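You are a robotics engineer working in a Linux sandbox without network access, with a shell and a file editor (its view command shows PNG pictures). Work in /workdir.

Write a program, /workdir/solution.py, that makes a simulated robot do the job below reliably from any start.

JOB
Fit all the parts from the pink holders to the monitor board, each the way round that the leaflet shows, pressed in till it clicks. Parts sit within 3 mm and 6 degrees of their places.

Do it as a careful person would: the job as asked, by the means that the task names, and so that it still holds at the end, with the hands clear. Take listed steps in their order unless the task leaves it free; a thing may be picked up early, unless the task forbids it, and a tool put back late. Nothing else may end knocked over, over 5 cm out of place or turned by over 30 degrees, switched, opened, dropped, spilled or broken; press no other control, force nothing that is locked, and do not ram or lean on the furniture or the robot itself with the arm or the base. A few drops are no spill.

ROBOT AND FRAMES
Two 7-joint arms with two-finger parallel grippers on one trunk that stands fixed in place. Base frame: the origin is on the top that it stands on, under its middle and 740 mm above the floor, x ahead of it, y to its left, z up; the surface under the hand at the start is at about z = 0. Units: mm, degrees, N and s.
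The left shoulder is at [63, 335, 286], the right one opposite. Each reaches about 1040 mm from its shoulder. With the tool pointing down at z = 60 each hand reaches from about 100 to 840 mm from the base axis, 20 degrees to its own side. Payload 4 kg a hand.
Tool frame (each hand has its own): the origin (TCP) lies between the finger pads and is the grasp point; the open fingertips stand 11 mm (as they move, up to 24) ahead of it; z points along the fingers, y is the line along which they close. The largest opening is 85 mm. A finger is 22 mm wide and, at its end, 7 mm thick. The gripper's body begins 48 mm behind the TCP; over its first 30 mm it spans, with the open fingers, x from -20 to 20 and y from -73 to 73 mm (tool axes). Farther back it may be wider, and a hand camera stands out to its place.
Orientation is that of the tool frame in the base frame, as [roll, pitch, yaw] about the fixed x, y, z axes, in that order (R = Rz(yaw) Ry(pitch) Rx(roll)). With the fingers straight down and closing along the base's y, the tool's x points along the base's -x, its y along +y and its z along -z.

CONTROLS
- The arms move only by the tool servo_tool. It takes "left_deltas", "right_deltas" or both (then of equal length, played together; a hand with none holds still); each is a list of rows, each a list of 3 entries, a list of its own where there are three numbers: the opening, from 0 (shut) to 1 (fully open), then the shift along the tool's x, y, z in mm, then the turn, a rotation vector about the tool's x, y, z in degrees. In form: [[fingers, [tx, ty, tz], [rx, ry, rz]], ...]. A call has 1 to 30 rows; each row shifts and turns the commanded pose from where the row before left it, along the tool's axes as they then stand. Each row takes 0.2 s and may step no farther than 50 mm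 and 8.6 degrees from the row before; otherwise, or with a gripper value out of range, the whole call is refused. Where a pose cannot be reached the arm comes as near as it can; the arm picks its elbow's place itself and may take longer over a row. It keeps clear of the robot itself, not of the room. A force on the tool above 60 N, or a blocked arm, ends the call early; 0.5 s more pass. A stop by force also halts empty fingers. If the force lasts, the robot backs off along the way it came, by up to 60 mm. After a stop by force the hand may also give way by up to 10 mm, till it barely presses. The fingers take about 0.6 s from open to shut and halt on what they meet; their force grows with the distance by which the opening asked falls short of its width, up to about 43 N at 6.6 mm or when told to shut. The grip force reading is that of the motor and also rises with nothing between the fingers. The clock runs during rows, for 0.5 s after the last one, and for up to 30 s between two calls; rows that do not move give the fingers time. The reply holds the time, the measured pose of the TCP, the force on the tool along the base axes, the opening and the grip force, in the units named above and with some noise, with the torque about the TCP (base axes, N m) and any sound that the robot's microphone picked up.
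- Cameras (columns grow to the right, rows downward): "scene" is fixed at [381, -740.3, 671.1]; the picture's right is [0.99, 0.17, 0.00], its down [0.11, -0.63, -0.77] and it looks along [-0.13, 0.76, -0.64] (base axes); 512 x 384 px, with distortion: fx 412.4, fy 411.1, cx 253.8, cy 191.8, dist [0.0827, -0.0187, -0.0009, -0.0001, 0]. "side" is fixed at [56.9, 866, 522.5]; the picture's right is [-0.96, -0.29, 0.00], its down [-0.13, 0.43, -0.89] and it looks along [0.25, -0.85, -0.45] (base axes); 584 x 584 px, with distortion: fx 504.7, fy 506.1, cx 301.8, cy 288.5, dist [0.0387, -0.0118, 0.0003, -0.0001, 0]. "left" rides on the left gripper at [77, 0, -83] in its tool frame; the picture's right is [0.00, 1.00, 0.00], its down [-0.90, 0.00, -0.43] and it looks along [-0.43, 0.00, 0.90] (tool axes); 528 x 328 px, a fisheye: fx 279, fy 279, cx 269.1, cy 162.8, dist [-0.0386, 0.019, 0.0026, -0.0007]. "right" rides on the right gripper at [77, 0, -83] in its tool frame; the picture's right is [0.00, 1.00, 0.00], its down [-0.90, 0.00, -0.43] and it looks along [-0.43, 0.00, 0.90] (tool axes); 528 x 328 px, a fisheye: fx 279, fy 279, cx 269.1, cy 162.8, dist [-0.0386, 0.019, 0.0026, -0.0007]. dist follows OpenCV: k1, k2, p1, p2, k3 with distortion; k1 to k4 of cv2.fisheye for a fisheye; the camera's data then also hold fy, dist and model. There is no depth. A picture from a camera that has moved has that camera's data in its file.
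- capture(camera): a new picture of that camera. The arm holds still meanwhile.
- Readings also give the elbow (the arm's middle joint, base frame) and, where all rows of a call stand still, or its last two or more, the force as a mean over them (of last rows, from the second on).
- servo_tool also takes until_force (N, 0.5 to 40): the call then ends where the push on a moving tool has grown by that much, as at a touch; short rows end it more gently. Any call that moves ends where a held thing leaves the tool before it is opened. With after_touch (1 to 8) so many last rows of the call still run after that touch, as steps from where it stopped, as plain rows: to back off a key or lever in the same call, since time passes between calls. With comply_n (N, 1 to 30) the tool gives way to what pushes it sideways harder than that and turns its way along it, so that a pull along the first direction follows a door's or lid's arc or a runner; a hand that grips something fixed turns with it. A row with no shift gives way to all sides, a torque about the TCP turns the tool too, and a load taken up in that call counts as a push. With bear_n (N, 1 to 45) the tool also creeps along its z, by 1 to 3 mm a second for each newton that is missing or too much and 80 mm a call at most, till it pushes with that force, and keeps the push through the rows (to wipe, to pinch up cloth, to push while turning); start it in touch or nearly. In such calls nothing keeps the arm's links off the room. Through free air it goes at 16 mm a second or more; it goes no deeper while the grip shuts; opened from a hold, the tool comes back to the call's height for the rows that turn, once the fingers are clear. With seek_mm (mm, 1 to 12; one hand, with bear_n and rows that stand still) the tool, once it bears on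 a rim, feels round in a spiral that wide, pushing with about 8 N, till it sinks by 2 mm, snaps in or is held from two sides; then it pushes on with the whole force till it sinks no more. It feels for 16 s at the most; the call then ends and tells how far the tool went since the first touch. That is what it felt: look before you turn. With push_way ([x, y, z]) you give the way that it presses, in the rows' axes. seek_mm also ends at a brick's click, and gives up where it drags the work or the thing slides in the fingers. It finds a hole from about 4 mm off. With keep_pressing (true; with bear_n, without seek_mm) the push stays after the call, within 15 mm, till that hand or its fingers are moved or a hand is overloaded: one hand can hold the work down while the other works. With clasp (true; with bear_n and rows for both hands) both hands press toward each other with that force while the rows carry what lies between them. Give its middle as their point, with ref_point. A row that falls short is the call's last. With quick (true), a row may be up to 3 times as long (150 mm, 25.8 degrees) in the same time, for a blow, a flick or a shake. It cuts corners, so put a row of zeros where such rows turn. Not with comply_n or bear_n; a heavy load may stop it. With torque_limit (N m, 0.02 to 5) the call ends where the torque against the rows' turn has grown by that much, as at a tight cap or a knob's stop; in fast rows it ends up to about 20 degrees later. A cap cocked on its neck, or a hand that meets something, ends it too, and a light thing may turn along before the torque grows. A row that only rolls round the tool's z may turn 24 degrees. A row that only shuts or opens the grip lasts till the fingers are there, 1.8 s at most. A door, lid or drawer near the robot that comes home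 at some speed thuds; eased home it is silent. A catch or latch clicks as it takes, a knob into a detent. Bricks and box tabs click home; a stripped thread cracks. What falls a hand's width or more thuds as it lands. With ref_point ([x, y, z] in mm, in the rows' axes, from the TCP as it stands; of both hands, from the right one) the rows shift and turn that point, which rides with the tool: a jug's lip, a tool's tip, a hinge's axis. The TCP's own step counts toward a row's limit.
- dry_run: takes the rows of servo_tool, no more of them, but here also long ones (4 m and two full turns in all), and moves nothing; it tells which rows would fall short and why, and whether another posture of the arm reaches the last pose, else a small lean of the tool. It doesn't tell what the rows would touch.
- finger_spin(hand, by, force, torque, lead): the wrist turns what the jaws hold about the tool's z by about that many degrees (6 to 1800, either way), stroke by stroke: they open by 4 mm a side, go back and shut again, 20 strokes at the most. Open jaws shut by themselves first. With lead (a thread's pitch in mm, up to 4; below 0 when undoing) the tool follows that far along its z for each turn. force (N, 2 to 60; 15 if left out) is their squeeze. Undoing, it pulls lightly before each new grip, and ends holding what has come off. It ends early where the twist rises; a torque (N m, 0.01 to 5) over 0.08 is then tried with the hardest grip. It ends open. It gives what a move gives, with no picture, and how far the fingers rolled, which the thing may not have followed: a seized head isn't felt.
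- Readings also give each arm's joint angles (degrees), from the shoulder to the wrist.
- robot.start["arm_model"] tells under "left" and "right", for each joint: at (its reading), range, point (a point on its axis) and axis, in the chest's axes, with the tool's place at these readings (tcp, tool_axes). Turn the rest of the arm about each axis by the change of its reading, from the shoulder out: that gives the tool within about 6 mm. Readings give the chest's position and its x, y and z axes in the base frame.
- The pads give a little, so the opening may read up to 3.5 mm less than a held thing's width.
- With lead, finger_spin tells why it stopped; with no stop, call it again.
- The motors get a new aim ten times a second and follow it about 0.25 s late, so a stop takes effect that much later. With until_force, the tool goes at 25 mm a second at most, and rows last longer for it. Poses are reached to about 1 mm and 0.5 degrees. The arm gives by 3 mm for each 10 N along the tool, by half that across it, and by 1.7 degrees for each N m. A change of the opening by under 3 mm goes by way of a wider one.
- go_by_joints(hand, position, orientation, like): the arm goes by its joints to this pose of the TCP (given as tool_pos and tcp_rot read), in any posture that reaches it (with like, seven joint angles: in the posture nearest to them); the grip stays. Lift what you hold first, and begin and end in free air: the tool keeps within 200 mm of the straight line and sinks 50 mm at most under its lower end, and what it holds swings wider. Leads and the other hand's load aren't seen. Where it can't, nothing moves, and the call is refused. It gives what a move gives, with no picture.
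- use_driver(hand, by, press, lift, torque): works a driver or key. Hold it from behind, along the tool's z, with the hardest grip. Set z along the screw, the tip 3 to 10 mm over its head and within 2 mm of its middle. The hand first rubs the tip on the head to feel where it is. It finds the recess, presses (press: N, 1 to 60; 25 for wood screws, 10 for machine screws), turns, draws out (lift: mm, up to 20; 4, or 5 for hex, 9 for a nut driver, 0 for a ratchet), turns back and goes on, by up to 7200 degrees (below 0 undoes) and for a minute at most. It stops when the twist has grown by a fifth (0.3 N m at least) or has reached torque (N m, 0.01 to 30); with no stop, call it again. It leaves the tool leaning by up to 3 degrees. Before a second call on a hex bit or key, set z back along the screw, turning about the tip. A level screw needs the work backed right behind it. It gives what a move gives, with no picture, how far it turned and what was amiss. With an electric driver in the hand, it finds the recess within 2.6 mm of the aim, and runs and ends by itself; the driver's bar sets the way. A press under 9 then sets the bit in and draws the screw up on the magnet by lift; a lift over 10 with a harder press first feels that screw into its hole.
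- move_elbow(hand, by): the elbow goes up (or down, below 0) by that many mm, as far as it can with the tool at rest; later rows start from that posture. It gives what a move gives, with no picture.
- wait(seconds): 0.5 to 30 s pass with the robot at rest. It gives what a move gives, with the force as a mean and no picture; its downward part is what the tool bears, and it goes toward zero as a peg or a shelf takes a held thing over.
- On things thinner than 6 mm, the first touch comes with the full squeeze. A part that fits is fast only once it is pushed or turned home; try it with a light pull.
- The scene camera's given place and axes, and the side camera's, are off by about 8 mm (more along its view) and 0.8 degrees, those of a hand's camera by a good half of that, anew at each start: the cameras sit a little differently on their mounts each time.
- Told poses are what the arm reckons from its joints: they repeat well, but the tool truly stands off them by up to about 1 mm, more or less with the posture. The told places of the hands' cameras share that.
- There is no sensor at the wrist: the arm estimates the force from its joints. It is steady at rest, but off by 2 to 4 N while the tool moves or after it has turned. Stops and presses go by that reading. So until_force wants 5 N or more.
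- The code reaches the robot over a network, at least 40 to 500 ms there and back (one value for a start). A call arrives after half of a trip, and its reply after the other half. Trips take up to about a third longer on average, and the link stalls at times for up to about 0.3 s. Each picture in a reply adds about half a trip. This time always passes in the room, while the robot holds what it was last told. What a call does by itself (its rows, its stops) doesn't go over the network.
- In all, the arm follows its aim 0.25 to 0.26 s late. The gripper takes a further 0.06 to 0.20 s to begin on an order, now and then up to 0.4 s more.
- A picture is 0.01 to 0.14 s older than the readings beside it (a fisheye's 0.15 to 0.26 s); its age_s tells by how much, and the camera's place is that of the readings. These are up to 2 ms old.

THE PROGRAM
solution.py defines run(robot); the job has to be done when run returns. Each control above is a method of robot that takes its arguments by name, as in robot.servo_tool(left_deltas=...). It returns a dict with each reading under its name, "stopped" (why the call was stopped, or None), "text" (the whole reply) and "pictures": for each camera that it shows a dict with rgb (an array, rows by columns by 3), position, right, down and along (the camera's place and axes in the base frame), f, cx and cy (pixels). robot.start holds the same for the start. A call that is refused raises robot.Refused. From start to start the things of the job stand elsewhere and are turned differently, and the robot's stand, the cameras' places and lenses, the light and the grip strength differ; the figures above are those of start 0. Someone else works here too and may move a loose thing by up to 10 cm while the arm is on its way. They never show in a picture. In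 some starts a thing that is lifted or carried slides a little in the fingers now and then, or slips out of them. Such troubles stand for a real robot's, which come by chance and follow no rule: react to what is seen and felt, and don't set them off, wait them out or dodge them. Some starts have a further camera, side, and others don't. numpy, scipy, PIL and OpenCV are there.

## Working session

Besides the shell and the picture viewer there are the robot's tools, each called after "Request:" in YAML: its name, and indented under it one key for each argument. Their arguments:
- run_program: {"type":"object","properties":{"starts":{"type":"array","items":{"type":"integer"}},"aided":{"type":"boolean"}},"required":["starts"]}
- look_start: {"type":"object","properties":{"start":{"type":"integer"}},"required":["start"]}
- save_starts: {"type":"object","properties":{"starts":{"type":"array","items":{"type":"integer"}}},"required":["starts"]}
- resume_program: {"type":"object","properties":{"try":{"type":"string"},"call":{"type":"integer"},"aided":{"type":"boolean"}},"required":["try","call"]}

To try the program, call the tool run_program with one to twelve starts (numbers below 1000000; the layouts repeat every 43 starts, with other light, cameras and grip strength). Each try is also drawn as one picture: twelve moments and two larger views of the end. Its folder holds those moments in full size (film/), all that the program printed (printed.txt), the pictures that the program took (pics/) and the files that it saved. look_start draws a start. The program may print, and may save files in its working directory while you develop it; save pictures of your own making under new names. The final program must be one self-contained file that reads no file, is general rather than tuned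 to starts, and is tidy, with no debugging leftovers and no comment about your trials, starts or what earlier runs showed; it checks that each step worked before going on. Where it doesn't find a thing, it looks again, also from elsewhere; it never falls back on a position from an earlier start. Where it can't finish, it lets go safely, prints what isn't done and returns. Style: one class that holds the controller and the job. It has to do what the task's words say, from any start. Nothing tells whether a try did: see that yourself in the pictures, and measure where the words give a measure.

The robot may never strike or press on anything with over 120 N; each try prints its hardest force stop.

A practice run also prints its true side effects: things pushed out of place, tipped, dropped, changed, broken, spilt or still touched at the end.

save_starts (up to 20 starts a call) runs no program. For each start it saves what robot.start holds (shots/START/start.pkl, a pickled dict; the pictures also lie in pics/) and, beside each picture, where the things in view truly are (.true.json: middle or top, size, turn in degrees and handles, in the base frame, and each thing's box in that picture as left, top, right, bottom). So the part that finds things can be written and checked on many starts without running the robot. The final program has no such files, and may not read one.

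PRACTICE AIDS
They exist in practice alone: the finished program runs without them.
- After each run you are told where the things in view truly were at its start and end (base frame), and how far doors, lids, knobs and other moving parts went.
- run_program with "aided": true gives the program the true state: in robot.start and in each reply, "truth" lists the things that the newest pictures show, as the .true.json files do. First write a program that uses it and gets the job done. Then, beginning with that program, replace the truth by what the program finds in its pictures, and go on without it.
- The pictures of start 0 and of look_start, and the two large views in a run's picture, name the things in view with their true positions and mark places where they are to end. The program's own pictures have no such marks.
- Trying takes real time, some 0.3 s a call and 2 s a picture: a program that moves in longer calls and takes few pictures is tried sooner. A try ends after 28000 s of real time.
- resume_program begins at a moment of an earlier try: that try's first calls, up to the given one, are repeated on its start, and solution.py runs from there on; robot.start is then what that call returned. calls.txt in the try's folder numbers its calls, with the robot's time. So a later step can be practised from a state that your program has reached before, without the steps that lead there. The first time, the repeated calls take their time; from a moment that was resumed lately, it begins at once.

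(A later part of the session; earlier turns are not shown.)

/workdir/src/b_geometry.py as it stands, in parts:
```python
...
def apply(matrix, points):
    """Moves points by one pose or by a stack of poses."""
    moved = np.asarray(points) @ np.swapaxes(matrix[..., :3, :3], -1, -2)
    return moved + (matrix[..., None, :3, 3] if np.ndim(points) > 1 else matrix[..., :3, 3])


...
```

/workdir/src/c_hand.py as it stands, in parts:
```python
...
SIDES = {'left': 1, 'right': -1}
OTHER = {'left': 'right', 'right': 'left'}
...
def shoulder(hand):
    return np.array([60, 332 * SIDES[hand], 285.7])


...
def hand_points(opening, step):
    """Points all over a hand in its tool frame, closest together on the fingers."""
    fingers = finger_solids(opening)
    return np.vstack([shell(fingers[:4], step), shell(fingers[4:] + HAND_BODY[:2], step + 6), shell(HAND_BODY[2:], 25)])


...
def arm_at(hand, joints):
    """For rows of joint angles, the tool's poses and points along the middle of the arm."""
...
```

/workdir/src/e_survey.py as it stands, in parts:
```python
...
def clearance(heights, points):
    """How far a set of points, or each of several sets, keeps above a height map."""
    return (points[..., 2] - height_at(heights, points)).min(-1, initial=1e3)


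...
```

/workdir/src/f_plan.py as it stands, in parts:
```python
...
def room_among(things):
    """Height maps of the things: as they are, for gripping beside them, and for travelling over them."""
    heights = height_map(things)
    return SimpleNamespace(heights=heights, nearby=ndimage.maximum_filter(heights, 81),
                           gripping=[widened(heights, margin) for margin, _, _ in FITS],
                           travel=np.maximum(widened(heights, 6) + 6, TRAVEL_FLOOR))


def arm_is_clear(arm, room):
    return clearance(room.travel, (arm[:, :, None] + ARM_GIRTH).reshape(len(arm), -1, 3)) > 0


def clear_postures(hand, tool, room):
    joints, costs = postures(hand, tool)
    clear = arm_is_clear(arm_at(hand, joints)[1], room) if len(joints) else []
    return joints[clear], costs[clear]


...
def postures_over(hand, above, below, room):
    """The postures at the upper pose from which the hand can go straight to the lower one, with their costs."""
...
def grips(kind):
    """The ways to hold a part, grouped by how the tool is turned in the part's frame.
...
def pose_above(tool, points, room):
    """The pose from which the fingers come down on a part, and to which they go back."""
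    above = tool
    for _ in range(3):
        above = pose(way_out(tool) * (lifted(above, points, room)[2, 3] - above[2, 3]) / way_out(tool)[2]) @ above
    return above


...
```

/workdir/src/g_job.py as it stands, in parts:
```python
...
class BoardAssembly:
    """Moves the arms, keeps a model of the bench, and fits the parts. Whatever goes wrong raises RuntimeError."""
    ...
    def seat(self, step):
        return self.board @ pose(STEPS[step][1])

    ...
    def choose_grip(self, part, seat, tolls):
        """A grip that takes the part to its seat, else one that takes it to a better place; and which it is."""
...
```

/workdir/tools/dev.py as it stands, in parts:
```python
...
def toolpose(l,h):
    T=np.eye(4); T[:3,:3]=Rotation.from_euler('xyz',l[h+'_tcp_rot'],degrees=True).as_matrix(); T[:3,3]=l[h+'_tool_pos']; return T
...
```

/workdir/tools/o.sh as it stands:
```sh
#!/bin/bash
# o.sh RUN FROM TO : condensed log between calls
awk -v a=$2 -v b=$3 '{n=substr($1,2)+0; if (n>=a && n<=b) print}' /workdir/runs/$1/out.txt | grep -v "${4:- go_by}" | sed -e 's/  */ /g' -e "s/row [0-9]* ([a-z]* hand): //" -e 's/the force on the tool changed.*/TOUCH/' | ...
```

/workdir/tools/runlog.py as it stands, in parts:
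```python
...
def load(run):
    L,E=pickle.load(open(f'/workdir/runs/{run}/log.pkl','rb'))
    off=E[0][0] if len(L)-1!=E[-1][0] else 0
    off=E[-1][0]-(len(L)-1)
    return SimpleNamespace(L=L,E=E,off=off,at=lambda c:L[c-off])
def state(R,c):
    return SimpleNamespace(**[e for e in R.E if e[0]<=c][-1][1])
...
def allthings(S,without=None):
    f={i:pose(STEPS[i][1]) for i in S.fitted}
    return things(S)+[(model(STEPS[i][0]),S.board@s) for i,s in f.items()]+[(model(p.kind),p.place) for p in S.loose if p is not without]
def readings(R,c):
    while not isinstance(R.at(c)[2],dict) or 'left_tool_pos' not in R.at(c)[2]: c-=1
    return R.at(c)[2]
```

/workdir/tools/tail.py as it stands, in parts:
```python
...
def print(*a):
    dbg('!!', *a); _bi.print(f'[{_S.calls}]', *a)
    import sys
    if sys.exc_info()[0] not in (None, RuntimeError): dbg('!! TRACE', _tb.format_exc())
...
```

```bash
cd /workdir; tools/o.sh 025_start12 540 580 | cut -c1-220 | head -60; echo; tools/o.sh 025_start40 270 310 | cut -c1-220 | head -70
```

```text
[540] servo l {'until_force': 5} t 1127.0 [90.8, -32.0, 25.8] F [-0.4, 0.9, 1.5] op 33.1 0.0 TOUCH
[541] servo l t 1128.9 [91.0, -31.7, 26.8] F [-0.1, 0.8, 3.6] op 19.4 8.6 [-0.3, 0.68, 3.22] 
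[542] servo l t 1131.5 [91.7, -31.7, 92.4] F [-0.1, 0.7, -0.2] op 19.4 8.0 [-0.37, 0.75, 0.41] 
[544] servo l {'until_force': 7} t 1138.3 [152.8, -84.8, 34.5] F [0.8, -0.1, -1.1] op 19.4 8.5 
[545] servo l {'until_force': 5} t 1141.0 [152.8, -85.4, 26.8] F [0.1, -0.9, 0.9] op 19.4 8.6 TOUCH
[546] servo l t 1143.1 [152.9, -85.4, 26.8] F [-0.1, -0.8, 0.6] op 33.4 0.1 [0.03, -0.99, 0.64] 
[547] servo l t 1145.7 [153.1, -85.3, 92.5] F [0.6, -0.9, -0.7] op 33.4 0.0 [0.43, -0.71, -0.41] 
[547] ===== 11 yellow fuse real 1168 s
[548] servo l t 1148.9 [153.0, -85.2, 92.4] F [0.0, -0.9, -0.9] op 84.7 0.1 [0.1, -0.84, -0.68] 
[558] fit_part yellow fuse q 1.29 e 0.69 [152.9 -83.4 2. ] yaw -61.1 tilt 90 | err [-0.1 0.6 0. ] yaw -61.0 tilt 88 0.2s
[558] spot_part yellow fuse q 1.29 e 0.69 [152.9 -83.4 2. ] yaw -61.1 tilt 90 | err [-0.1 0.6 0. ] yaw -61.0 tilt 88 0.5s
[558] choose_grip direct True left cost 7.7 w 18 lean -30.0 tilts 60 30 open 33.0 tip [-0. -8.3 9.6] to [261.1 -88. 17.6] 0.4s
[559] servo l t 1168.9 [147.6, 27.9, 88.1] F [1.1, -3.0, -0.8] op 33.1 0.0 [1.07, -3.06, -0.88] 
[563] track yellow fuse q 1.31 e 0.66 [154.1 -82.7 2. ] yaw 118.9 tilt 90 | err [1.1 1.3 0. ] yaw -61.0 tilt 88 moved [-0.1 0. -1.4] [-0. 0. -0.] 0.1s
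[564] servo l {'until_force': 7} t 1186.0 [135.5, -93.3, 52.0] F [0.5, 0.8, 0.1] op 33.1 0.0 
[565] servo l {'until_force': 7} t 1188.1 [135.7, -92.6, 22.6] F [-1.1, 0.7, 0.7] op 33.1 0.0 
[566] servo l {'until_force': 5} t 1190.0 [135.9, -92.9, 21.8] F [1.0, -0.7, 0.9] op 33.1 0.1 TOUCH
[567] servo l t 1191.9 [135.8, -93.0, 22.3] F [1.3, -1.6, 2.3] op 19.4 7.5 [1.14, -1.51, 1.61] 
[568] servo l t 1194.5 [135.7, -92.5, 88.5] F [1.6, 0.0, 0.5] op 19.4 7.6 [1.24, -0.01, -0.29] 
[569] servo l {'until_force': 10} t 1197.5 [135.7, -92.5, 138.7] F [-1.2, 0.1, -2.2] op 19.4 7.5 
[570] servo l {'until_force': 10} t 1200.6 [136.2, -92.5, 189.0] F [0.1, -0.6, 0.5] op 19.4 7.4 
[571] servo l {'until_force': 10} t 1203.7 [135.6, -92.5, 239.3] F [1.5, -0.6, -0.5] op 19.4 7.1 
[571] !! yellow fuse: the arm finds no way
[571] ===== 11 yellow fuse real 1200 s
[571] !! yellow fuse: the arm finds no way
[571] ===== 11 yellow fuse real 1201 s
[571] !! yellow fuse: the arm finds no way
[571] ===== 11 yellow fuse real 1201 s
[571] !! yellow fuse: the arm finds no way
[571] ===== 11 yellow fuse real 1201 s
[571] !! yellow fuse: the arm finds no way
[571] ===== 11 yellow fuse real 1201 s
[571] !! yellow fuse: the arm finds no way
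[571] ===== 11 yellow fuse real 1201 s
[571] !! yellow fuse: the arm finds no way
[571] ===== 11 yellow fuse real 1202 s
[571] !! yellow fuse: the arm finds no way
[571] ===== 11 yellow fuse real 1202 s
[571] !! yellow fuse: the arm finds no way
[571] ===== 11 yellow fuse real 1202 s
[571] !! yellow fuse: the arm finds no way
[571] ===== 11 yellow fuse real 1202 s
[571] !! yellow fuse: the arm finds no way
[571] !! putting a part aside: the arm finds no way
[572] servo l {'until_force': 7} t 1215.1 [134.9, -93.2, 29.7] F [0.0, -0.3, 1.7] op 19.4 6.8 
[573] servo l {'until_force': 5} t 1217.8 [135.9, -92.5, 22.4] F [-0.7, 1.1, 3.2] op 19.4 7.5 
[574] servo l t 1219.7 [135.7, -92.3, 21.7] F [-1.5, 2.2, 3.1] op 33.1 0.1 [-1.67, 1.79, 3.27] 
[575] servo l t 1222.3 [136.3, -92.5, 87.8] F [-0.5, -1.3, -1.3] op 33.4 0.0 [-0.36, -1.16, -1.66] 
[576] servo l {'until_force': 10} t 1225.3 [136.1, -92.3, 138.3] F [-1.0, 1.2, 1.0] op 33.4 0.2 
[577] servo l {'until_force': 10} t 1228.3 [136.1, -91.7, 188.1] F [0.4, 0.2, -0.9] op 33.4 0.0 
[578] servo l {'until_force': 10} t 1231.3 [135.9, -91.3, 238.6] F [-0.1, 0.4, -0.7] op 33.4 0.1 
[578] !! parking the left hand: the arm finds no way
[578] !! Not fitted: yellow fuse, orange plug, green plug.
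[578] real 1219 s {'servo_tool': [212, 431.4], 'go_by_joints': [136, 315.9], 'wait': [115, 79.7], 'capture': [115, 121.4]}

[287] fit_part controller q 1.06 e 0.58 [126.8 271.8 8.4] yaw 39.4 tilt 39 | err [-0.2 -0.2 0.4] yaw 39.0 tilt 38 0.4s
[287] choose_grip direct True right cost 6.5 w 52 lean -45.0 tilts 6 45 open 66.0 tip [0. 1.4 7.4] to [301. 77. 17.6] 0.3s
[287] !! controller: the arm finds no way
[287] ===== 4 controller real 746 s
[296] fit_part controller q 0.98 e 0.59 [126.9 271.6 8.4] yaw 39.2 tilt 39 | err [-0.1 -0.4 0.4] yaw 39.0 tilt 38 0.5s
[296] choose_grip direct True right cost 7.2 w 52 lean -45.0 tilts 6 45 open 66.0 tip [0. 1.4 7.4] to [301. 77. 17.6] 0.3s
[296] !! controller: the arm finds no way
[296] ===== 4 controller real 760 s
[306] fit_part controller q 1.04 e 0.60 [126.9 271.8 8.4] yaw 39.3 tilt 39 | err [-0.1 -0.2 0.4] yaw 39.0 tilt 38 0.5s
[306] choose_grip direct True right cost 7.9 w 52 lean -45.0 tilts 6 45 open 66.0 tip [0. 1.4 7.4] to [301. 77. 17.6] 0.3s
[306] !! controller: the arm finds no way
[306] ===== 4 controller real 775 s
```

```bash
cd /workdir; cat > x/r12.py <<'E'
from runlog import *
R=load('025_start12'); S=state(R,570); room=room_among(allthings(S)); h='left'
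print([ (c,np.round(R.at(c)[2][h+'_joint angles'])) for c in range(555,569) if R.at(c)[0]=='go_by_joints' and isinstance(R.at(c)[2],dict)])
for c in (562,564,567,568,569,571):
    r=readings(R,c); j=np.array(r[h+'_joint angles']); T=toolpose(r,h); tl,arm=arm_at(h,j)
    print(c,j,T[:3,3],tl[0][:3,3],arm_is_clear(arm,room),clearance(room.travel,apply(T,hand_points(20,12))),arm[0,[0,-1]].round(), r[h+'_elbow'])
r=readings(R,568); j=np.array(r[h+'_joint angles']); T=toolpose(r,h)
j2=np.array([40,15,0,124,0,41,-40.]); T2=arm_at(h,j2)[0][0]
tools,arm=arm_at(h,np.linspace(j,j2,20)); print(arm_is_clear(arm,room),tools[:,2,3],clearance(room.travel,apply(tools,hand_points(20,12))))
print('----40')
R=load('025_start40'); S=state(R,287); room=room_among(allthings(S)); h='right'
print(S.parked)
exec(open('src/g_job.py').read())
job=BoardAssembly.__new__(BoardAssembly); job.__dict__.update(S.__dict__)
part=[p for p in S.loose if p.kind=='controller'][0]
g,d=job.choose_grip(part,job.seat(4),np.zeros((2,len(grips('controller'))))); print(g.hand,g.cost,d)
below=g.source@g.tool; above=pose_above(below,hand_points(round(g.opening),12),room); print(below[:3,3],above[:3,3],below[:3,2])
print(postures_over(h,above,below,room), clear_postures(h,above,room), clear_postures(h,below,room))
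for c in range(255,287):
    n,k,r=R.at(c)
    if isinstance(r,str): print(c,n,k,r)
E
tools/py x/r12.py; grep -h REFUSED runs/02[45]*/out.txt | cut -c1-330
```

```text
[(555, array([ 64.,  24., -19., 118.,  12.,  39.,  26.])), (556, array([ 60.,  24., -17., 128.,  14.,  30.,  57.])), (560, array([ 40.,  15.,  -0., 124.,   0.,  41., -40.])), (561, array([  91.,   66.,  -29.,   76.,   55.,  104., -166.]))]
562 [  91.4   66.5  -28.8   76.3   54.7  104.5 -165.5] [134.1 -93.9  88.4] [133.26 -94.73  82.82] [ True] 4.688971485958959 [[  51.  -54.  453.]
 [-101. -225.  238.]] [56.9, -55.1, 456.1]
564 [  99.4   67.1  -12.6   76.3   46.2   93.9 -160.5] [135.5 -93.3  52. ] [135.92 -92.83  49.17] [False] -31.711028514041047 [[  -3.  -50.  449.]
 [ -99. -222.  204.]] [2.0, -53.1, 450.9]
567 [  99.8   70.4  -11.8   75.1   46.3   92.1 -161.6] [135.8 -93.   22.3] [136.69 -92.08  19.91] [False] -61.35642600834527 [[  -7.  -59.  427.]
 [ -99. -221.  174.]] [-1.9, -61.0, 427.7]
568 [  99.7   63.   -11.7   77.3   44.8   95.8 -158.4] [135.7 -92.5  88.5] [136.44 -91.53  86.14] [False] 4.788971485958953 [[  -3.  -38.  477.]
 [ -98. -222.  241.]] [2.8, -39.9, 477.9]
569 [  99.7   57.8  -11.6   77.6   44.1   99.2 -155.2] [135.7 -92.5 138.7] [136.38 -92.26 136.36] [False] 54.98897148595893 [[   0.  -19.  510.]
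 [ -97. -223.  291.]] [5.0, -21.1, 511.2]
571 [ 101.2   48.5   -8.9   75.1   43.   106.7 -146.3] [135.6 -92.5 239.3] [136.42 -92.44 238.22] [False] 155.58897148595895 [[  -1.   23.  565.]
 [ -98. -223.  393.]] [4.2, 20.0, 565.0]
[False False False False False  True  True  True  True  True  True  True  True  True  True  True  True  True  True  True] [ 86.14  88.14  90.19  92.3   94.47  96.72  99.06 101.51 104.08 106.8  109.68 112.73 115.99 119.46 123.16 127.11 131.3  135.75 140.45 145.38] [ 2.47  2.09  2.07  2.44  3.2   4.38  5.96  7.96 10.37 13.18 16.38 19.95 23.87 28.13 32.69 37.36 42.12 47.34 53.   59.04]
----40
{'left'}
right 6.4877051326727795 True
[128.1  270.22  27.17] [128.1  270.22 359.07] [-0.07  0.09 -0.99]
(array([], shape=(0, 7), dtype=float64), array([], dtype=float64)) (array([[  81.13,   40.73,    0.  ,   37.87,   -4.77,   97.14, -132.47],
       [  77.97,   40.91,   -9.6 ,   37.87,    1.85,   97.07, -135.27],
       [  84.3 ,   40.91,    9.6 ,   37.87,  -11.38,   97.53, -129.69],
       [  74.91,   41.42,  -19.11,   37.87,    8.47,   97.32, -138.06],
       [  87.36,   41.42,   19.11,   37.87,  -17.97,   98.24, -126.98],
       [  72.06,   42.26,  -28.44,   37.87,   15.07,   97.89, -140.81],
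       [  69.49,   43.39,  -37.53,   37.87,   21.65,   98.77, -143.48],
       [  67.27,   44.78,  -46.33,   37.87,   28.2 ,   99.94, -146.03],
       [  65.43,   46.39,  -54.83,   37.87,   34.72,  101.39, -148.44],
       [  63.97,   48.17,  -63.03,   37.87,   41.21,  103.1 , -150.69],
       [-107.94,  -42.26,  151.56,   37.87,   15.07,   97.89, -140.81],
       [ -92.64,  -41.42, -160.89,   37.87,  -17.97,   98.24, -126.98],
       [  69.49,   43.39,  -37.53,   37.87, -158.35,  -98.77,   36.52],
       [  87.36,   41.42,   19.11,   37.87,  162.03,  -98.24,   53.02],
       [-110.51,  -43.39,  142.47,   37.87,   21.65,   98.77, -143.48],
       [-105.09,  -41.42,  160.89,   37.87,    8.47,   97.32, -138.06],
       [  67.27,   44.78,  -46.33,   37.87, -151.8 ,  -99.94,   33.97],
       [-112.73,  -44.78,  133.67,   37.87,   28.2 ,   99.94, -146.03],
       [  72.06,   42.26,  -28.44,   37.87, -164.93,  -97.89,   39.19],
       [  62.89,   50.08,  -70.94,   37.87,   47.68,  105.05, -152.74],
       [  65.43,   46.39,  -54.83,   37.87, -145.28, -101.39,   31.56],
       [-114.57,  -46.39,  125.17,   37.87,   34.72,  101.39, -148.44],
       [  84.3 ,   40.91,    9.6 ,   37.87,  168.62,  -97.53,   50.31],
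       [  63.97,   48.17,  -63.03,   37.87, -138.79, -103.1 ,   29.31],
       [-116.03,  -48.17,  116.97,   37.87,   41.21,  103.1 , -150.69],
       [  62.19,   52.08,  -78.59,   37.87,   54.14,  107.21, -154.56],
       [ -95.7 ,  -40.91, -170.4 ,   37.87,  -11.38,   97.53, -129.69],
       [-102.03,  -40.91,  170.4 ,   37.87,    1.85,   97.07, -135.27],
       [  74.91,   41.42,  -19.11,   37.87, -171.53,  -97.32,   41.94],
       [  62.89,   50.08,  -70.94,   37.87, -132.32, -105.05,   27.26],
       [-117.11,  -50.08,  109.06,   37.87,   47.68,  105.05, -152.74],
       [-112.73,  -44.78,  133.67,   37.87, -151.8 ,  -99.94,   33.97],
       [-110.51,  -43.39,  142.47,   37.87, -158.35,  -98.77,   36.52],
       [-114.57,  -46.39,  125.17,   37.87, -145.28, -101.39,   31.56],
       [ -92.64,  -41.42, -160.89,   37.87,  162.03,  -98.24,   53.02],
       [  62.19,   52.08,  -78.59,   37.87, -125.86, -107.21,   25.44],
       [-116.03,  -48.17,  116.97,   37.87, -138.79, -103.1 ,   29.31],
       [-117.81,  -52.08,  101.41,   37.87,   54.14,  107.21, -154.56],
       [  61.84,   54.14,  -86.01,   37.87,   60.61,  109.55, -156.14],
       [-107.94,  -42.26,  151.56,   37.87, -164.93,  -97.89,   39.19],
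       [-117.11,  -50.08,  109.06,   37.87, -132.32, -105.05,   27.26],
       [  61.84,   54.14,  -86.01,   37.87, -119.39, -109.55,   23.86],
       [-118.16,  -54.14,   93.99,   37.87,   60.61,  109.55, -156.14],
       [-117.81,  -52.08,  101.41,   37.87, -125.86, -107.21,   25.44],
       [-105.09,  -41.42,  160.89,   37.87, -171.53,  -97.32,   41.94],
       [-118.16,  -54.14,   93.99,   37.87, -119.39, -109.55,   23.86],
       [ -95.7 ,  -40.91, -170.4 ,   37.87,  168.62,  -97.53,   50.31]]), array([1.36, 1.36, 1.43, 1.44, 1.58, 1.58, 1.81, 2.12, 2.53, 3.05, 3.28, 3.32, 3.32, 3.36, 3.37, 3.44, 3.44, 3.54, 3.67, 3.67, 3.71, 3.81, 4.03, 4.09, 4.17, 4.43, 4.45,
       4.52, 4.54, 4.58, 4.66, 4.86, 4.88, 4.98, 5.1 , 5.19, 5.21, 5.26, 5.32, 5.37, 5.56, 5.94, 6.01, 6.03, 6.54, 6.63, 7.05])) (array([[  76.33,   54.13,   -9.24,   75.53,    3.82,   46.49, -134.58],
       [  81.13,   53.82,    0.  ,   75.53,   -6.51,   46.61, -127.39],
       [  71.68,   55.06,  -18.34,   75.53,   14.04,   47.3 , -141.65],
       [  85.94,   54.13,    9.24,   75.53,  -16.65,   47.66, -120.41],
       [  67.33,   56.58,  -27.19,   75.53,   23.85,   49.  , -148.29],
       [  63.38,   58.61,  -35.71,   75.53,   33.06,   51.49, -154.26],
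       [  59.92,   61.11,  -43.86,   75.53,   41.57,   54.66, -159.46],
       [  56.96,   64.  ,  -51.63,   75.53,   49.38,   58.38, -163.85],
       [  67.33,   56.58,  -27.19,   75.53, -156.15,  -49.  ,   31.71],
       [  63.38,   58.61,  -35.71,   75.53, -146.94,  -51.49,   25.74],
       [  59.92,   61.11,  -43.86,   75.53, -138.43,  -54.66,   20.54],
       [  56.96,   64.  ,  -51.63,   75.53, -130.62,  -58.38,   16.15],
       [  85.94,   54.13,    9.24,   75.53,  163.35,  -47.66,   59.59],
       [-112.67,  -56.58,  152.81,   75.53,   23.85,   49.  , -148.29],
       [-116.62,  -58.61,  144.29,   75.53,   33.06,   51.49, -154.26],
       [-108.32,  -55.06,  161.66,   75.53,   14.04,   47.3 , -141.65],
       [  54.52,   67.21,  -59.04,   75.53, -123.46,  -62.55,   12.54],
       [  54.52,   67.21,  -59.04,   75.53,   56.54,   62.55, -167.46],
       [  71.68,   55.06,  -18.34,   75.53, -165.96,  -47.3 ,   38.35],
       [-120.08,  -61.11,  136.14,   75.53,   41.57,   54.66, -159.46],
       [  52.6 ,   70.67,  -66.14,   75.53, -116.84,  -67.07,    9.64],
       [  51.17,   74.33,  -72.97,   75.53, -110.66,  -71.85,    7.39],
       [-123.04,  -64.  ,  128.37,   75.53,   49.38,   58.38, -163.85],
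       [ -94.06,  -54.13, -170.76,   75.53,  -16.65,   47.66, -120.41],
       [  52.6 ,   70.67,  -66.14,   75.53,   63.16,   67.07, -170.36],
       [-103.67,  -54.13,  170.76,   75.53,    3.82,   46.49, -134.58],
       [-116.62,  -58.61,  144.29,   75.53, -146.94,  -51.49,   25.74],
       [-120.08,  -61.11,  136.14,   75.53, -138.43,  -54.66,   20.54],
       [-112.67,  -56.58,  152.81,   75.53, -156.15,  -49.  ,   31.71],
       [-123.04,  -64.  ,  128.37,   75.53, -130.62,  -58.38,   16.15],
       [  50.22,   78.12,  -79.61,   75.53, -104.83,  -76.83,    5.74],
       [ -67.95,  -78.12, -100.39,   75.53,  -82.19,   83.29,  -88.27],
       [-125.48,  -67.21,  120.96,   75.53, -123.46,  -62.55,   12.54],
       [-125.48,  -67.21,  120.96,   75.53,   56.54,   62.55, -167.46],
       [ -67.95,  -78.12, -100.39,   75.53,   97.81,  -83.29,   91.73],
       [ 112.05,   78.12,   79.61,   75.53,  -82.19,   83.29,  -88.27],
       [-127.4 ,  -70.67,  113.86,   75.53, -116.84,  -67.07,    9.64],
       [ 112.05,   78.12,   79.61,   75.53,   97.81,  -83.29,   91.73],
       [-128.83,  -74.33,  107.03,   75.53, -110.66,  -71.85,    7.39],
       [-108.32,  -55.06,  161.66,   75.53, -165.96,  -47.3 ,   38.35],
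       [-127.4 ,  -70.67,  113.86,   75.53,   63.16,   67.07, -170.36],
       [-129.78,  -78.12,  100.39,   75.53, -104.83,  -76.83,    5.74],
       [ -94.06,  -54.13, -170.76,   75.53,  163.35,  -47.66,   59.59]]), array([0.38, 0.39, 0.44, 0.49, 0.59, 0.81, 1.2 , 1.85, 2.  , 2.02, 2.13, 2.32, 2.4 , 2.41, 2.53, 2.58, 2.6 , 2.66, 2.66, 2.82, 2.94, 3.36, 3.37, 3.53, 3.55, 3.63, 3.74,
       3.75, 3.82, 3.84, 3.85, 3.95, 4.01, 4.07, 4.11, 4.19, 4.25, 4.36, 4.55, 4.8 , 4.86, 4.92, 5.45]))
270 go_by_joints {'hand': 'right', 'position': [143.78712484773607, 260.0108018251956, 94.30307023727404], 'orientation': [180.0, 1.2722218725854067e-14, -38.66571366030751], 'like': [77.26806754391293, 50.371924024551646, -9.57031979675719, 68.83718121775178, 8.382770809752259, 61.445017036108766, -126.10072982025106]} it found no way there; nothing moved
272 go_by_joints {'hand': 'right', 'position': [143.78712484773607, 260.0108018251956, 94.30307023727404], 'orientation': [180.0, 1.2722218725854067e-14, -38.66571366030751], 'like': [77.26806754391293, 50.371924024551646, -9.57031979675719, 68.83718121775178, 8.382770809752259, 61.445017036108766, -126.10072982025106]} it found no way there; nothing moved
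274 go_by_joints {'hand': 'right', 'position': [143.78712484773607, 260.0108018251956, 94.30307023727404], 'orientation': [180.0, 1.2722218725854067e-14, -38.66571366030751], 'like': [77.26806754391293, 50.371924024551646, -9.57031979675719, 68.83718121775178, 8.382770809752259, 61.445017036108766, -126.10072982025106]} it found no way there; nothing moved
276 go_by_joints {'hand': 'right', 'position': [143.78712484773607, 260.0108018251956, 94.30307023727404], 'orientation': [180.0, 1.2722218725854067e-14, -38.66571366030751], 'like': [77.26806754391293, 50.371924024551646, -9.57031979675719, 68.83718121775178, 8.382770809752259, 61.445017036108766, -126.10072982025106]} it found no way there; nothing moved
278 go_by_joints {'hand': 'right', 'position': [143.78712484773607, 260.0108018251956, 94.30307023727404], 'orientation': [180.0, 1.2722218725854067e-14, -38.66571366030751], 'like': [77.26806754391293, 50.371924024551646, -9.57031979675719, 68.83718121775178, 8.382770809752259, 61.445017036108766, -126.10072982025106]} it found no way there; nothing moved
280 go_by_joints {'hand': 'right', 'position': [143.78712484773607, 260.0108018251956, 94.30307023727404], 'orientation': [180.0, 1.2722218725854067e-14, -38.66571366030751], 'like': [77.26806754391293, 50.371924024551646, -9.57031979675719, 68.83718121775178, 8.382770809752259, 61.445017036108766, -126.10072982025106]} it found no way there; nothing moved
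[310] REFUSED go_by_joints it found no way there; nothing moved [404.1889886659429, -66.70067351573776, 180.48981467774166] [-7.31554768900304, 66.15480753369246, 0.0, 124.27708696420541, -85.13162124034288, 95.49423384827855, -19.691571574822262]
[312] REFUSED go_by_joints it found no way there; nothing moved [404.1889886659429, -66.70067351573776, 180.48981467774166] [-7.31554768900304, 66.15480753369246, 0.0, 124.27708696420541, -85.13162124034288, 95.49423384827855, -19.691571574822262]
[216] REFUSED go_by_joints it found no way there; nothing moved [160.43938176873505, 348.39779262268456, 85.89112304456808] [78.26227522303145, 63.711703531138966, 0.0, 40.90212179583574, -7.719703403193307, 74.56933678833221, -95.24061084444807]
[218] REFUSED go_by_joints it found no way there; nothing moved [160.43938176873505, 348.39779262268456, 85.89112304456808] [78.26227522303145, 63.711703531138966, 0.0, 40.90212179583574, -7.719703403193307, 74.56933678833221, -95.24061084444807]
[220] REFUSED go_by_joints it found no way there; nothing moved [160.43938176873505, 348.39779262268456, 85.89112304456808] [78.26227522303145, 63.711703531138966, 0.0, 40.90212179583574, -7.719703403193307, 74.56933678833221, -95.24061084444807]
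[221] REFUSED go_by_joints it found no way there; nothing moved [160.43938176873505, 348.39779262268456, 85.89112304456808] [87.64674614730927, 66.20950759341139, 32.67098059225731, 40.90212179583574, -37.88240262704795, 79.18319182957481, -84.01004579538106]
[223] REFUSED go_by_joints it found no way there; nothing moved [160.43938176873505, 348.39779262268456, 85.89112304456808] [87.64674614730927, 66.20950759341139, 32.67098059225731, 40.90212179583574, -37.88240262704795, 79.18319182957481, -84.01004579538106]
[225] REFUSED go_by_joints it found no way there; nothing moved [160.43938176873505, 348.39779262268456, 85.89112304456808] [87.64674614730927, 66.20950759341139, 32.67098059225731, 40.90212179583574, -37.88240262704795, 79.18319182957481, -84.01004579538106]
[297] REFUSED go_by_joints it found no way there; nothing moved [171.14629631495143, 332.1151149666966, 96.77071754938207] [80.49903150252544, 61.413981087749846, 0.0, 43.47283896684843, 0.0, 75.11317994540218, -91.8034171619442]
[299] REFUSED go_by_joints it found no way there; nothing moved [171.14629631495143, 332.1151149666966, 96.77071754938207] [80.49903150252544, 61.413981087749846, 0.0, 43.47283896684843, 0.0, 75.11317994540218, -91.8034171619442]
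[301] REFUSED go_by_joints it found no way there; nothing moved [171.14629631495143, 332.1151149666966, 96.77071754938207] [80.49903150252544, 61.413981087749846, 0.0, 43.47283896684843, 0.0, 75.11317994540218, -91.8034171619442]
[362] REFUSED go_by_joints it found no way there; nothing moved [496.40200636196755, 396.62695212770217, 99.54833487846804] [66.95068077101925, 67.69974218358794, 0.0, 41.78755841040356, 33.56906324258702, 42.805602393486936, 123.371341132986]
[590] REFUSED go_by_joints it found no way there; nothing moved [335.56730946480184, -39.31919406689959, 97.95240269313706] [55.96521420346528, 28.76380405040689, -15.243059024929835, 129.81380103818026, -103.67199642485718, -36.1682355488129, -137.93066238114525]
[325] REFUSED go_by_joints it found no way there; nothing moved [360.54032856564555, 67.72252982138133, 121.90353289376804] [-0.5630055259609037, 48.573930820713315, 0.0, 119.96946475924346, -68.53398354296156, 68.0849796479576, 134.55715212581117]
[355] REFUSED go_by_joints it found no way there; nothing moved [365.8553071082428, 68.06489160794422, 307.8559046372268] [-13.277628649276437, 54.0030465252872, -18.590290447358086, 106.9002659642399, -62.229918997989984, 97.74830667719675, 41.757425170581456]
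[464] REFUSED go_by_joints it found no way there; nothing moved [459.9419500667229, 80.40295675715018, 226.51001247306021] [40.0, 9.970769792676691, 0.0, 128.56189159139194, -105.19284842681299, -12.44036129706663, 16.573720042442517]
[466] REFUSED go_by_joints it found no way there; nothing moved [459.9419500667229, 80.40295675715018, 226.51001247306021] [40.0, 9.970769792676691, 0.0, 128.56189159139194, -105.19284842681299, -12.44036129706663, 16.573720042442517]
[450] REFUSED go_by_joints it found no way there; nothing moved [300.0, 130.0, 145.0] [40.08620123762526, 14.887679392577184, 0.0, 124.27748899052432, 0.0, 40.83483161689904, 49.91379876237474]
[659] REFUSED go_by_joints it found no way there; nothing moved [300.0, 130.0, 145.0] [40.08620123762526, 14.887679392577184, 0.0, 124.27748899052432, 0.0, 40.83483161689904, 49.91379876237474]
[270] REFUSED go_by_joints it found no way there; nothing moved [143.78712484773607, 260.0108018251956, 94.30307023727404] [77.26806754391293, 50.371924024551646, -9.57031979675719, 68.83718121775178, 8.382770809752259, 61.445017036108766, -126.10072982025106]
[272] REFUSED go_by_joints it found no way there; nothing moved [143.78712484773607, 260.0108018251956, 94.30307023727404] [77.26806754391293, 50.371924024551646, -9.57031979675719, 68.83718121775178, 8.382770809752259, 61.445017036108766, -126.10072982025106]
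[274] REFUSED go_by_joints it found no way there; nothing moved [143.78712484773607, 260.0108018251956, 94.30307023727404] [77.26806754391293, 50.371924024551646, -9.57031979675719, 68.83718121775178, 8.382770809752259, 61.445017036108766, -126.10072982025106]
[276] REFUSED go_by_joints it found no way there; nothing moved [143.78712484773607, 260.0108018251956, 94.30307023727404] [77.26806754391293, 50.371924024551646, -9.57031979675719, 68.83718121775178, 8.382770809752259, 61.445017036108766, -126.10072982025106]
[278] REFUSED go_by_joints it found no way there; nothing moved [143.78712484773607, 260.0108018251956, 94.30307023727404] [77.26806754391293, 50.371924024551646, -9.57031979675719, 68.83718121775178, 8.382770809752259, 61.445017036108766, -126.10072982025106]
[280] REFUSED go_by_joints it found no way there; nothing moved [143.78712484773607, 260.0108018251956, 94.30307023727404] [77.26806754391293, 50.371924024551646, -9.57031979675719, 68.83718121775178, 8.382770809752259, 61.445017036108766, -126.10072982025106]
```

```bash
cd /workdir; cat > x/col2.py <<'E'
from runlog import *
import os
rows=[]
def dist(T,c,top):
    P=T[:3,3]-np.linspace(40,310,28)[:,None]*T[:3,2]
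    return np.hypot(np.linalg.norm(P[:,:2]-c,axis=1),np.maximum(0,P[:,2]-top)).min()
for run in sorted(os.listdir('runs')):
    if run[:3]<'018' or not os.path.exists(f'runs/{run}/log.pkl'): continue
    try: R=load(run)
    except Exception as e: continue
    for i,(n,k,r) in enumerate(R.L):
        if n not in('go_by_joints','servo_tool'): continue
        h=k.get('hand') or next(h for h in SIDES if h+'_deltas' in k)
        if isinstance(r,str):
            if n!='go_by_joints': continue
            T=np.eye(4); T[:3,:3]=Rotation.from_euler('xyz',k['orientation'],degrees=True).as_matrix(); T[:3,3]=k['position']; j=np.array(k['like'])
        else: T=toolpose(r,h); j=np.array(r[h+'_joint angles'])
        el=arm_at(h,j)[1][0]
        rows.append((run,i+R.off,n[0],isinstance(r,str),h,dist(T,shoulder(OTHER[h])[:2],290),dist(T,shoulder(h)[:2],290),dist(T,np.array([-15,0]),2000),np.linalg.norm(el[:,:2]-(-15,0),axis=1).min(),T[:3,3].round(),j.round()))
for col,name in ((5,'other'),(6,'own'),(7,'pole hand'),(8,'pole arm')):
    print(name); last=None; n=0
    for r in sorted(rows,key=lambda r:r[col]):
        key=(r[0],r[2],r[3],round(r[col]/4))
        if key!=last: print('  ',r[0],r[1],r[2],'REF' if r[3] else 'ok ',r[4][0],round(r[col]),r[9],r[10]); n+=1
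        last=key
        if n>11: break
E
tools/py x/col2.py
```

```text
other
   023_start22 504 g ok  r 106 [154. 336.  93.] [ 83.  58.  24.  57. -43.  69. -83.]
   023_start22 505 s ok  r 106 [154. 336.  38.] [ 82.  62.  22.  60. -45.  63. -80.]
   024_start42 216 g REF r 106 [160. 348.  86.] [ 78.  64.   0.  41.  -8.  75. -95.]
   023_start22 506 s ok  r 107 [155. 337.  31.] [ 82.  63.  22.  60. -45.  63. -80.]
   025_start14 290 s ok  r 110 [176. 384.  59.] [ 81.  61.   1.  54.  -2.  52. -84.]
   025_start40 270 g REF r 110 [144. 260.  94.] [  77.   50.  -10.   69.    8.   61. -126.]
   025_start14 297 g REF r 111 [171. 332.  97.] [ 80.  61.   0.  43.   0.  75. -92.]
   022_start29 200 g REF r 112 [108. 231.  95.] [  85.   46.    0.   77.    0.   56. -163.]
   024_start42 241 s ok  r 112 [162. 348.  54.] [ 72.  66.  -7.  45. -10.  69. -91.]
   024_start42 238 g ok  r 113 [163. 348.  87.] [ 72.  63.  -7.  44.  -9.  72. -91.]
   025_start14 287 g ok  r 113 [178. 374.  96.] [ 80.  57.   1.  56.  -2.  55. -84.]
   025_start14 291 s ok  r 113 [178. 390.  30.] [ 80.  64.   1.  53.  -2.  50. -84.]
own
   022_start26 577 g ok  r 126 [  76. -231.   92.] [  93.   34.   29.  137.  -16.   53. -162.]
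   022_start26 580 s ok  r 126 [  77. -231.   57.] [  90.   40.   26.  138.  -21.   46. -158.]
   025_start25 399 s ok  l 128 [154. 284.  28.] [-10.  49. -28. 136.  19.  38. -34.]
   025_start25 395 g ok  l 129 [156. 284.  92.] [-17.  38. -36. 135.  12.  51. -30.]
   022_start29 489 g ok  l 131 [113. 226.  89.] [  30.   54.   30.  132.  -34.   70. -156.]
   022_start29 492 s ok  l 131 [112. 225.  52.] [  28.   60.   27.  130.  -37.   66. -154.]
   020_start11 578 g ok  l 142 [190. 337.  92.] [-14.  35.  38. 140. -35.  57.  18.]
   020_start11 581 s ok  l 142 [190. 338.  57.] [-17.  42.  34. 140. -41.  52.  24.]
   020_start11 585 s ok  l 143 [190. 338.  92.] [-15.  34.  38. 140. -35.  57.  17.]
   023_start22 804 g ok  r 145 [ 202. -357.  264.] [ 29. -25.  23. 131.  10.  72. -95.]
   025_start31 279 g ok  r 146 [ 204. -348.  268.] [  35.  -26.   24.  131.   11.   73. -136.]
   023_start22 524 g ok  l 147 [192. 367.  93.] [-74.  34. -24. 138. -10.  43. -25.]
pole hand
   025_start34 255 g ok  r 104 [123. -12.  89.] [ 98.  25.  17. 126.  -1.  31. -99.]
   025_start34 258 s ok  r 105 [124. -12.  58.] [ 96.  29.  15. 128.  -2.  25. -98.]
   022_start29 705 g ok  r 109 [282.  94. 105.] [ 80.  48. -20. 110.  77.  71.  24.]
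   025_start35 739 g ok  l 112 [242. -87.  93.] [ 75.  42. -23. 111.  68.  59.  34.]
   020_start11 677 g ok  l 112 [ 93. -33.  98.] [ 73.  27. -15. 119.  12.  36. -74.]
   020_start11 448 g ok  l 116 [48. 98. 94.] [  93.   15.    1.  142.   -0.   23. -160.]
   024_start16 549 g ok  l 119 [251.  35. 113.] [ 64.  43. -34. 113.  56.  77. 104.]
   025_start12 540 s ok  l 120 [ 91. -32.  26.] [ 69.  42. -12. 110.  -1.  40. -36.]
   025_start12 535 g ok  l 120 [ 91. -33.  92.] [ 68.  34. -13. 108.  -2.  50. -37.]
   025_start35 742 s ok  l 120 [245. -88.  60.] [ 73.  44. -22. 112.  71.  54.  32.]
   025_start12 542 s ok  l 121 [ 92. -32.  92.] [ 68.  34. -14. 108.  -2.  50. -37.]
   025_start35 743 s ok  l 121 [245. -88.  60.] [ 73.  44. -22. 112.  71.  53.  32.]
pole arm
   025_start12 578 s ok  l 8 [136. -91. 239.] [ 101.   48.   -9.   76.   43.  106. -147.]
   025_start12 577 s ok  l 12 [136. -92. 188.] [ 101.   53.   -9.   77.   43.  102. -151.]
   025_start12 570 s ok  l 18 [136. -92. 189.] [ 100.   53.  -11.   77.   44.  103. -151.]
   025_start12 576 s ok  l 19 [136. -92. 138.] [ 101.   58.  -10.   78.   43.   98. -154.]
   025_start12 569 s ok  l 24 [136. -92. 139.] [ 100.   58.  -12.   78.   44.   99. -155.]
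   025_start12 575 s ok  l 36 [136. -92.  88.] [ 101.   63.  -10.   77.   44.   95. -158.]
   025_start12 568 s ok  l 39 [136. -92.  88.] [ 100.   63.  -12.   77.   45.   96. -158.]
   025_start12 564 s ok  l 52 [136. -93.  52.] [  99.   67.  -13.   76.   46.   94. -160.]
   025_start12 572 s ok  l 54 [135. -93.  30.] [ 101.   69.   -9.   75.   44.   91. -160.]
   025_start12 565 s ok  l 59 [136. -93.  23.] [ 100.   70.  -12.   75.   46.   92. -162.]
   020_start0 775 s ok  l 64 [188. -40.  88.] [  93.   61.  -15.   90.   50.   92. -165.]
   020_start0 773 s ok  l 78 [188. -40.  24.] [  94.   68.  -15.   88.   51.   89. -169.]
```

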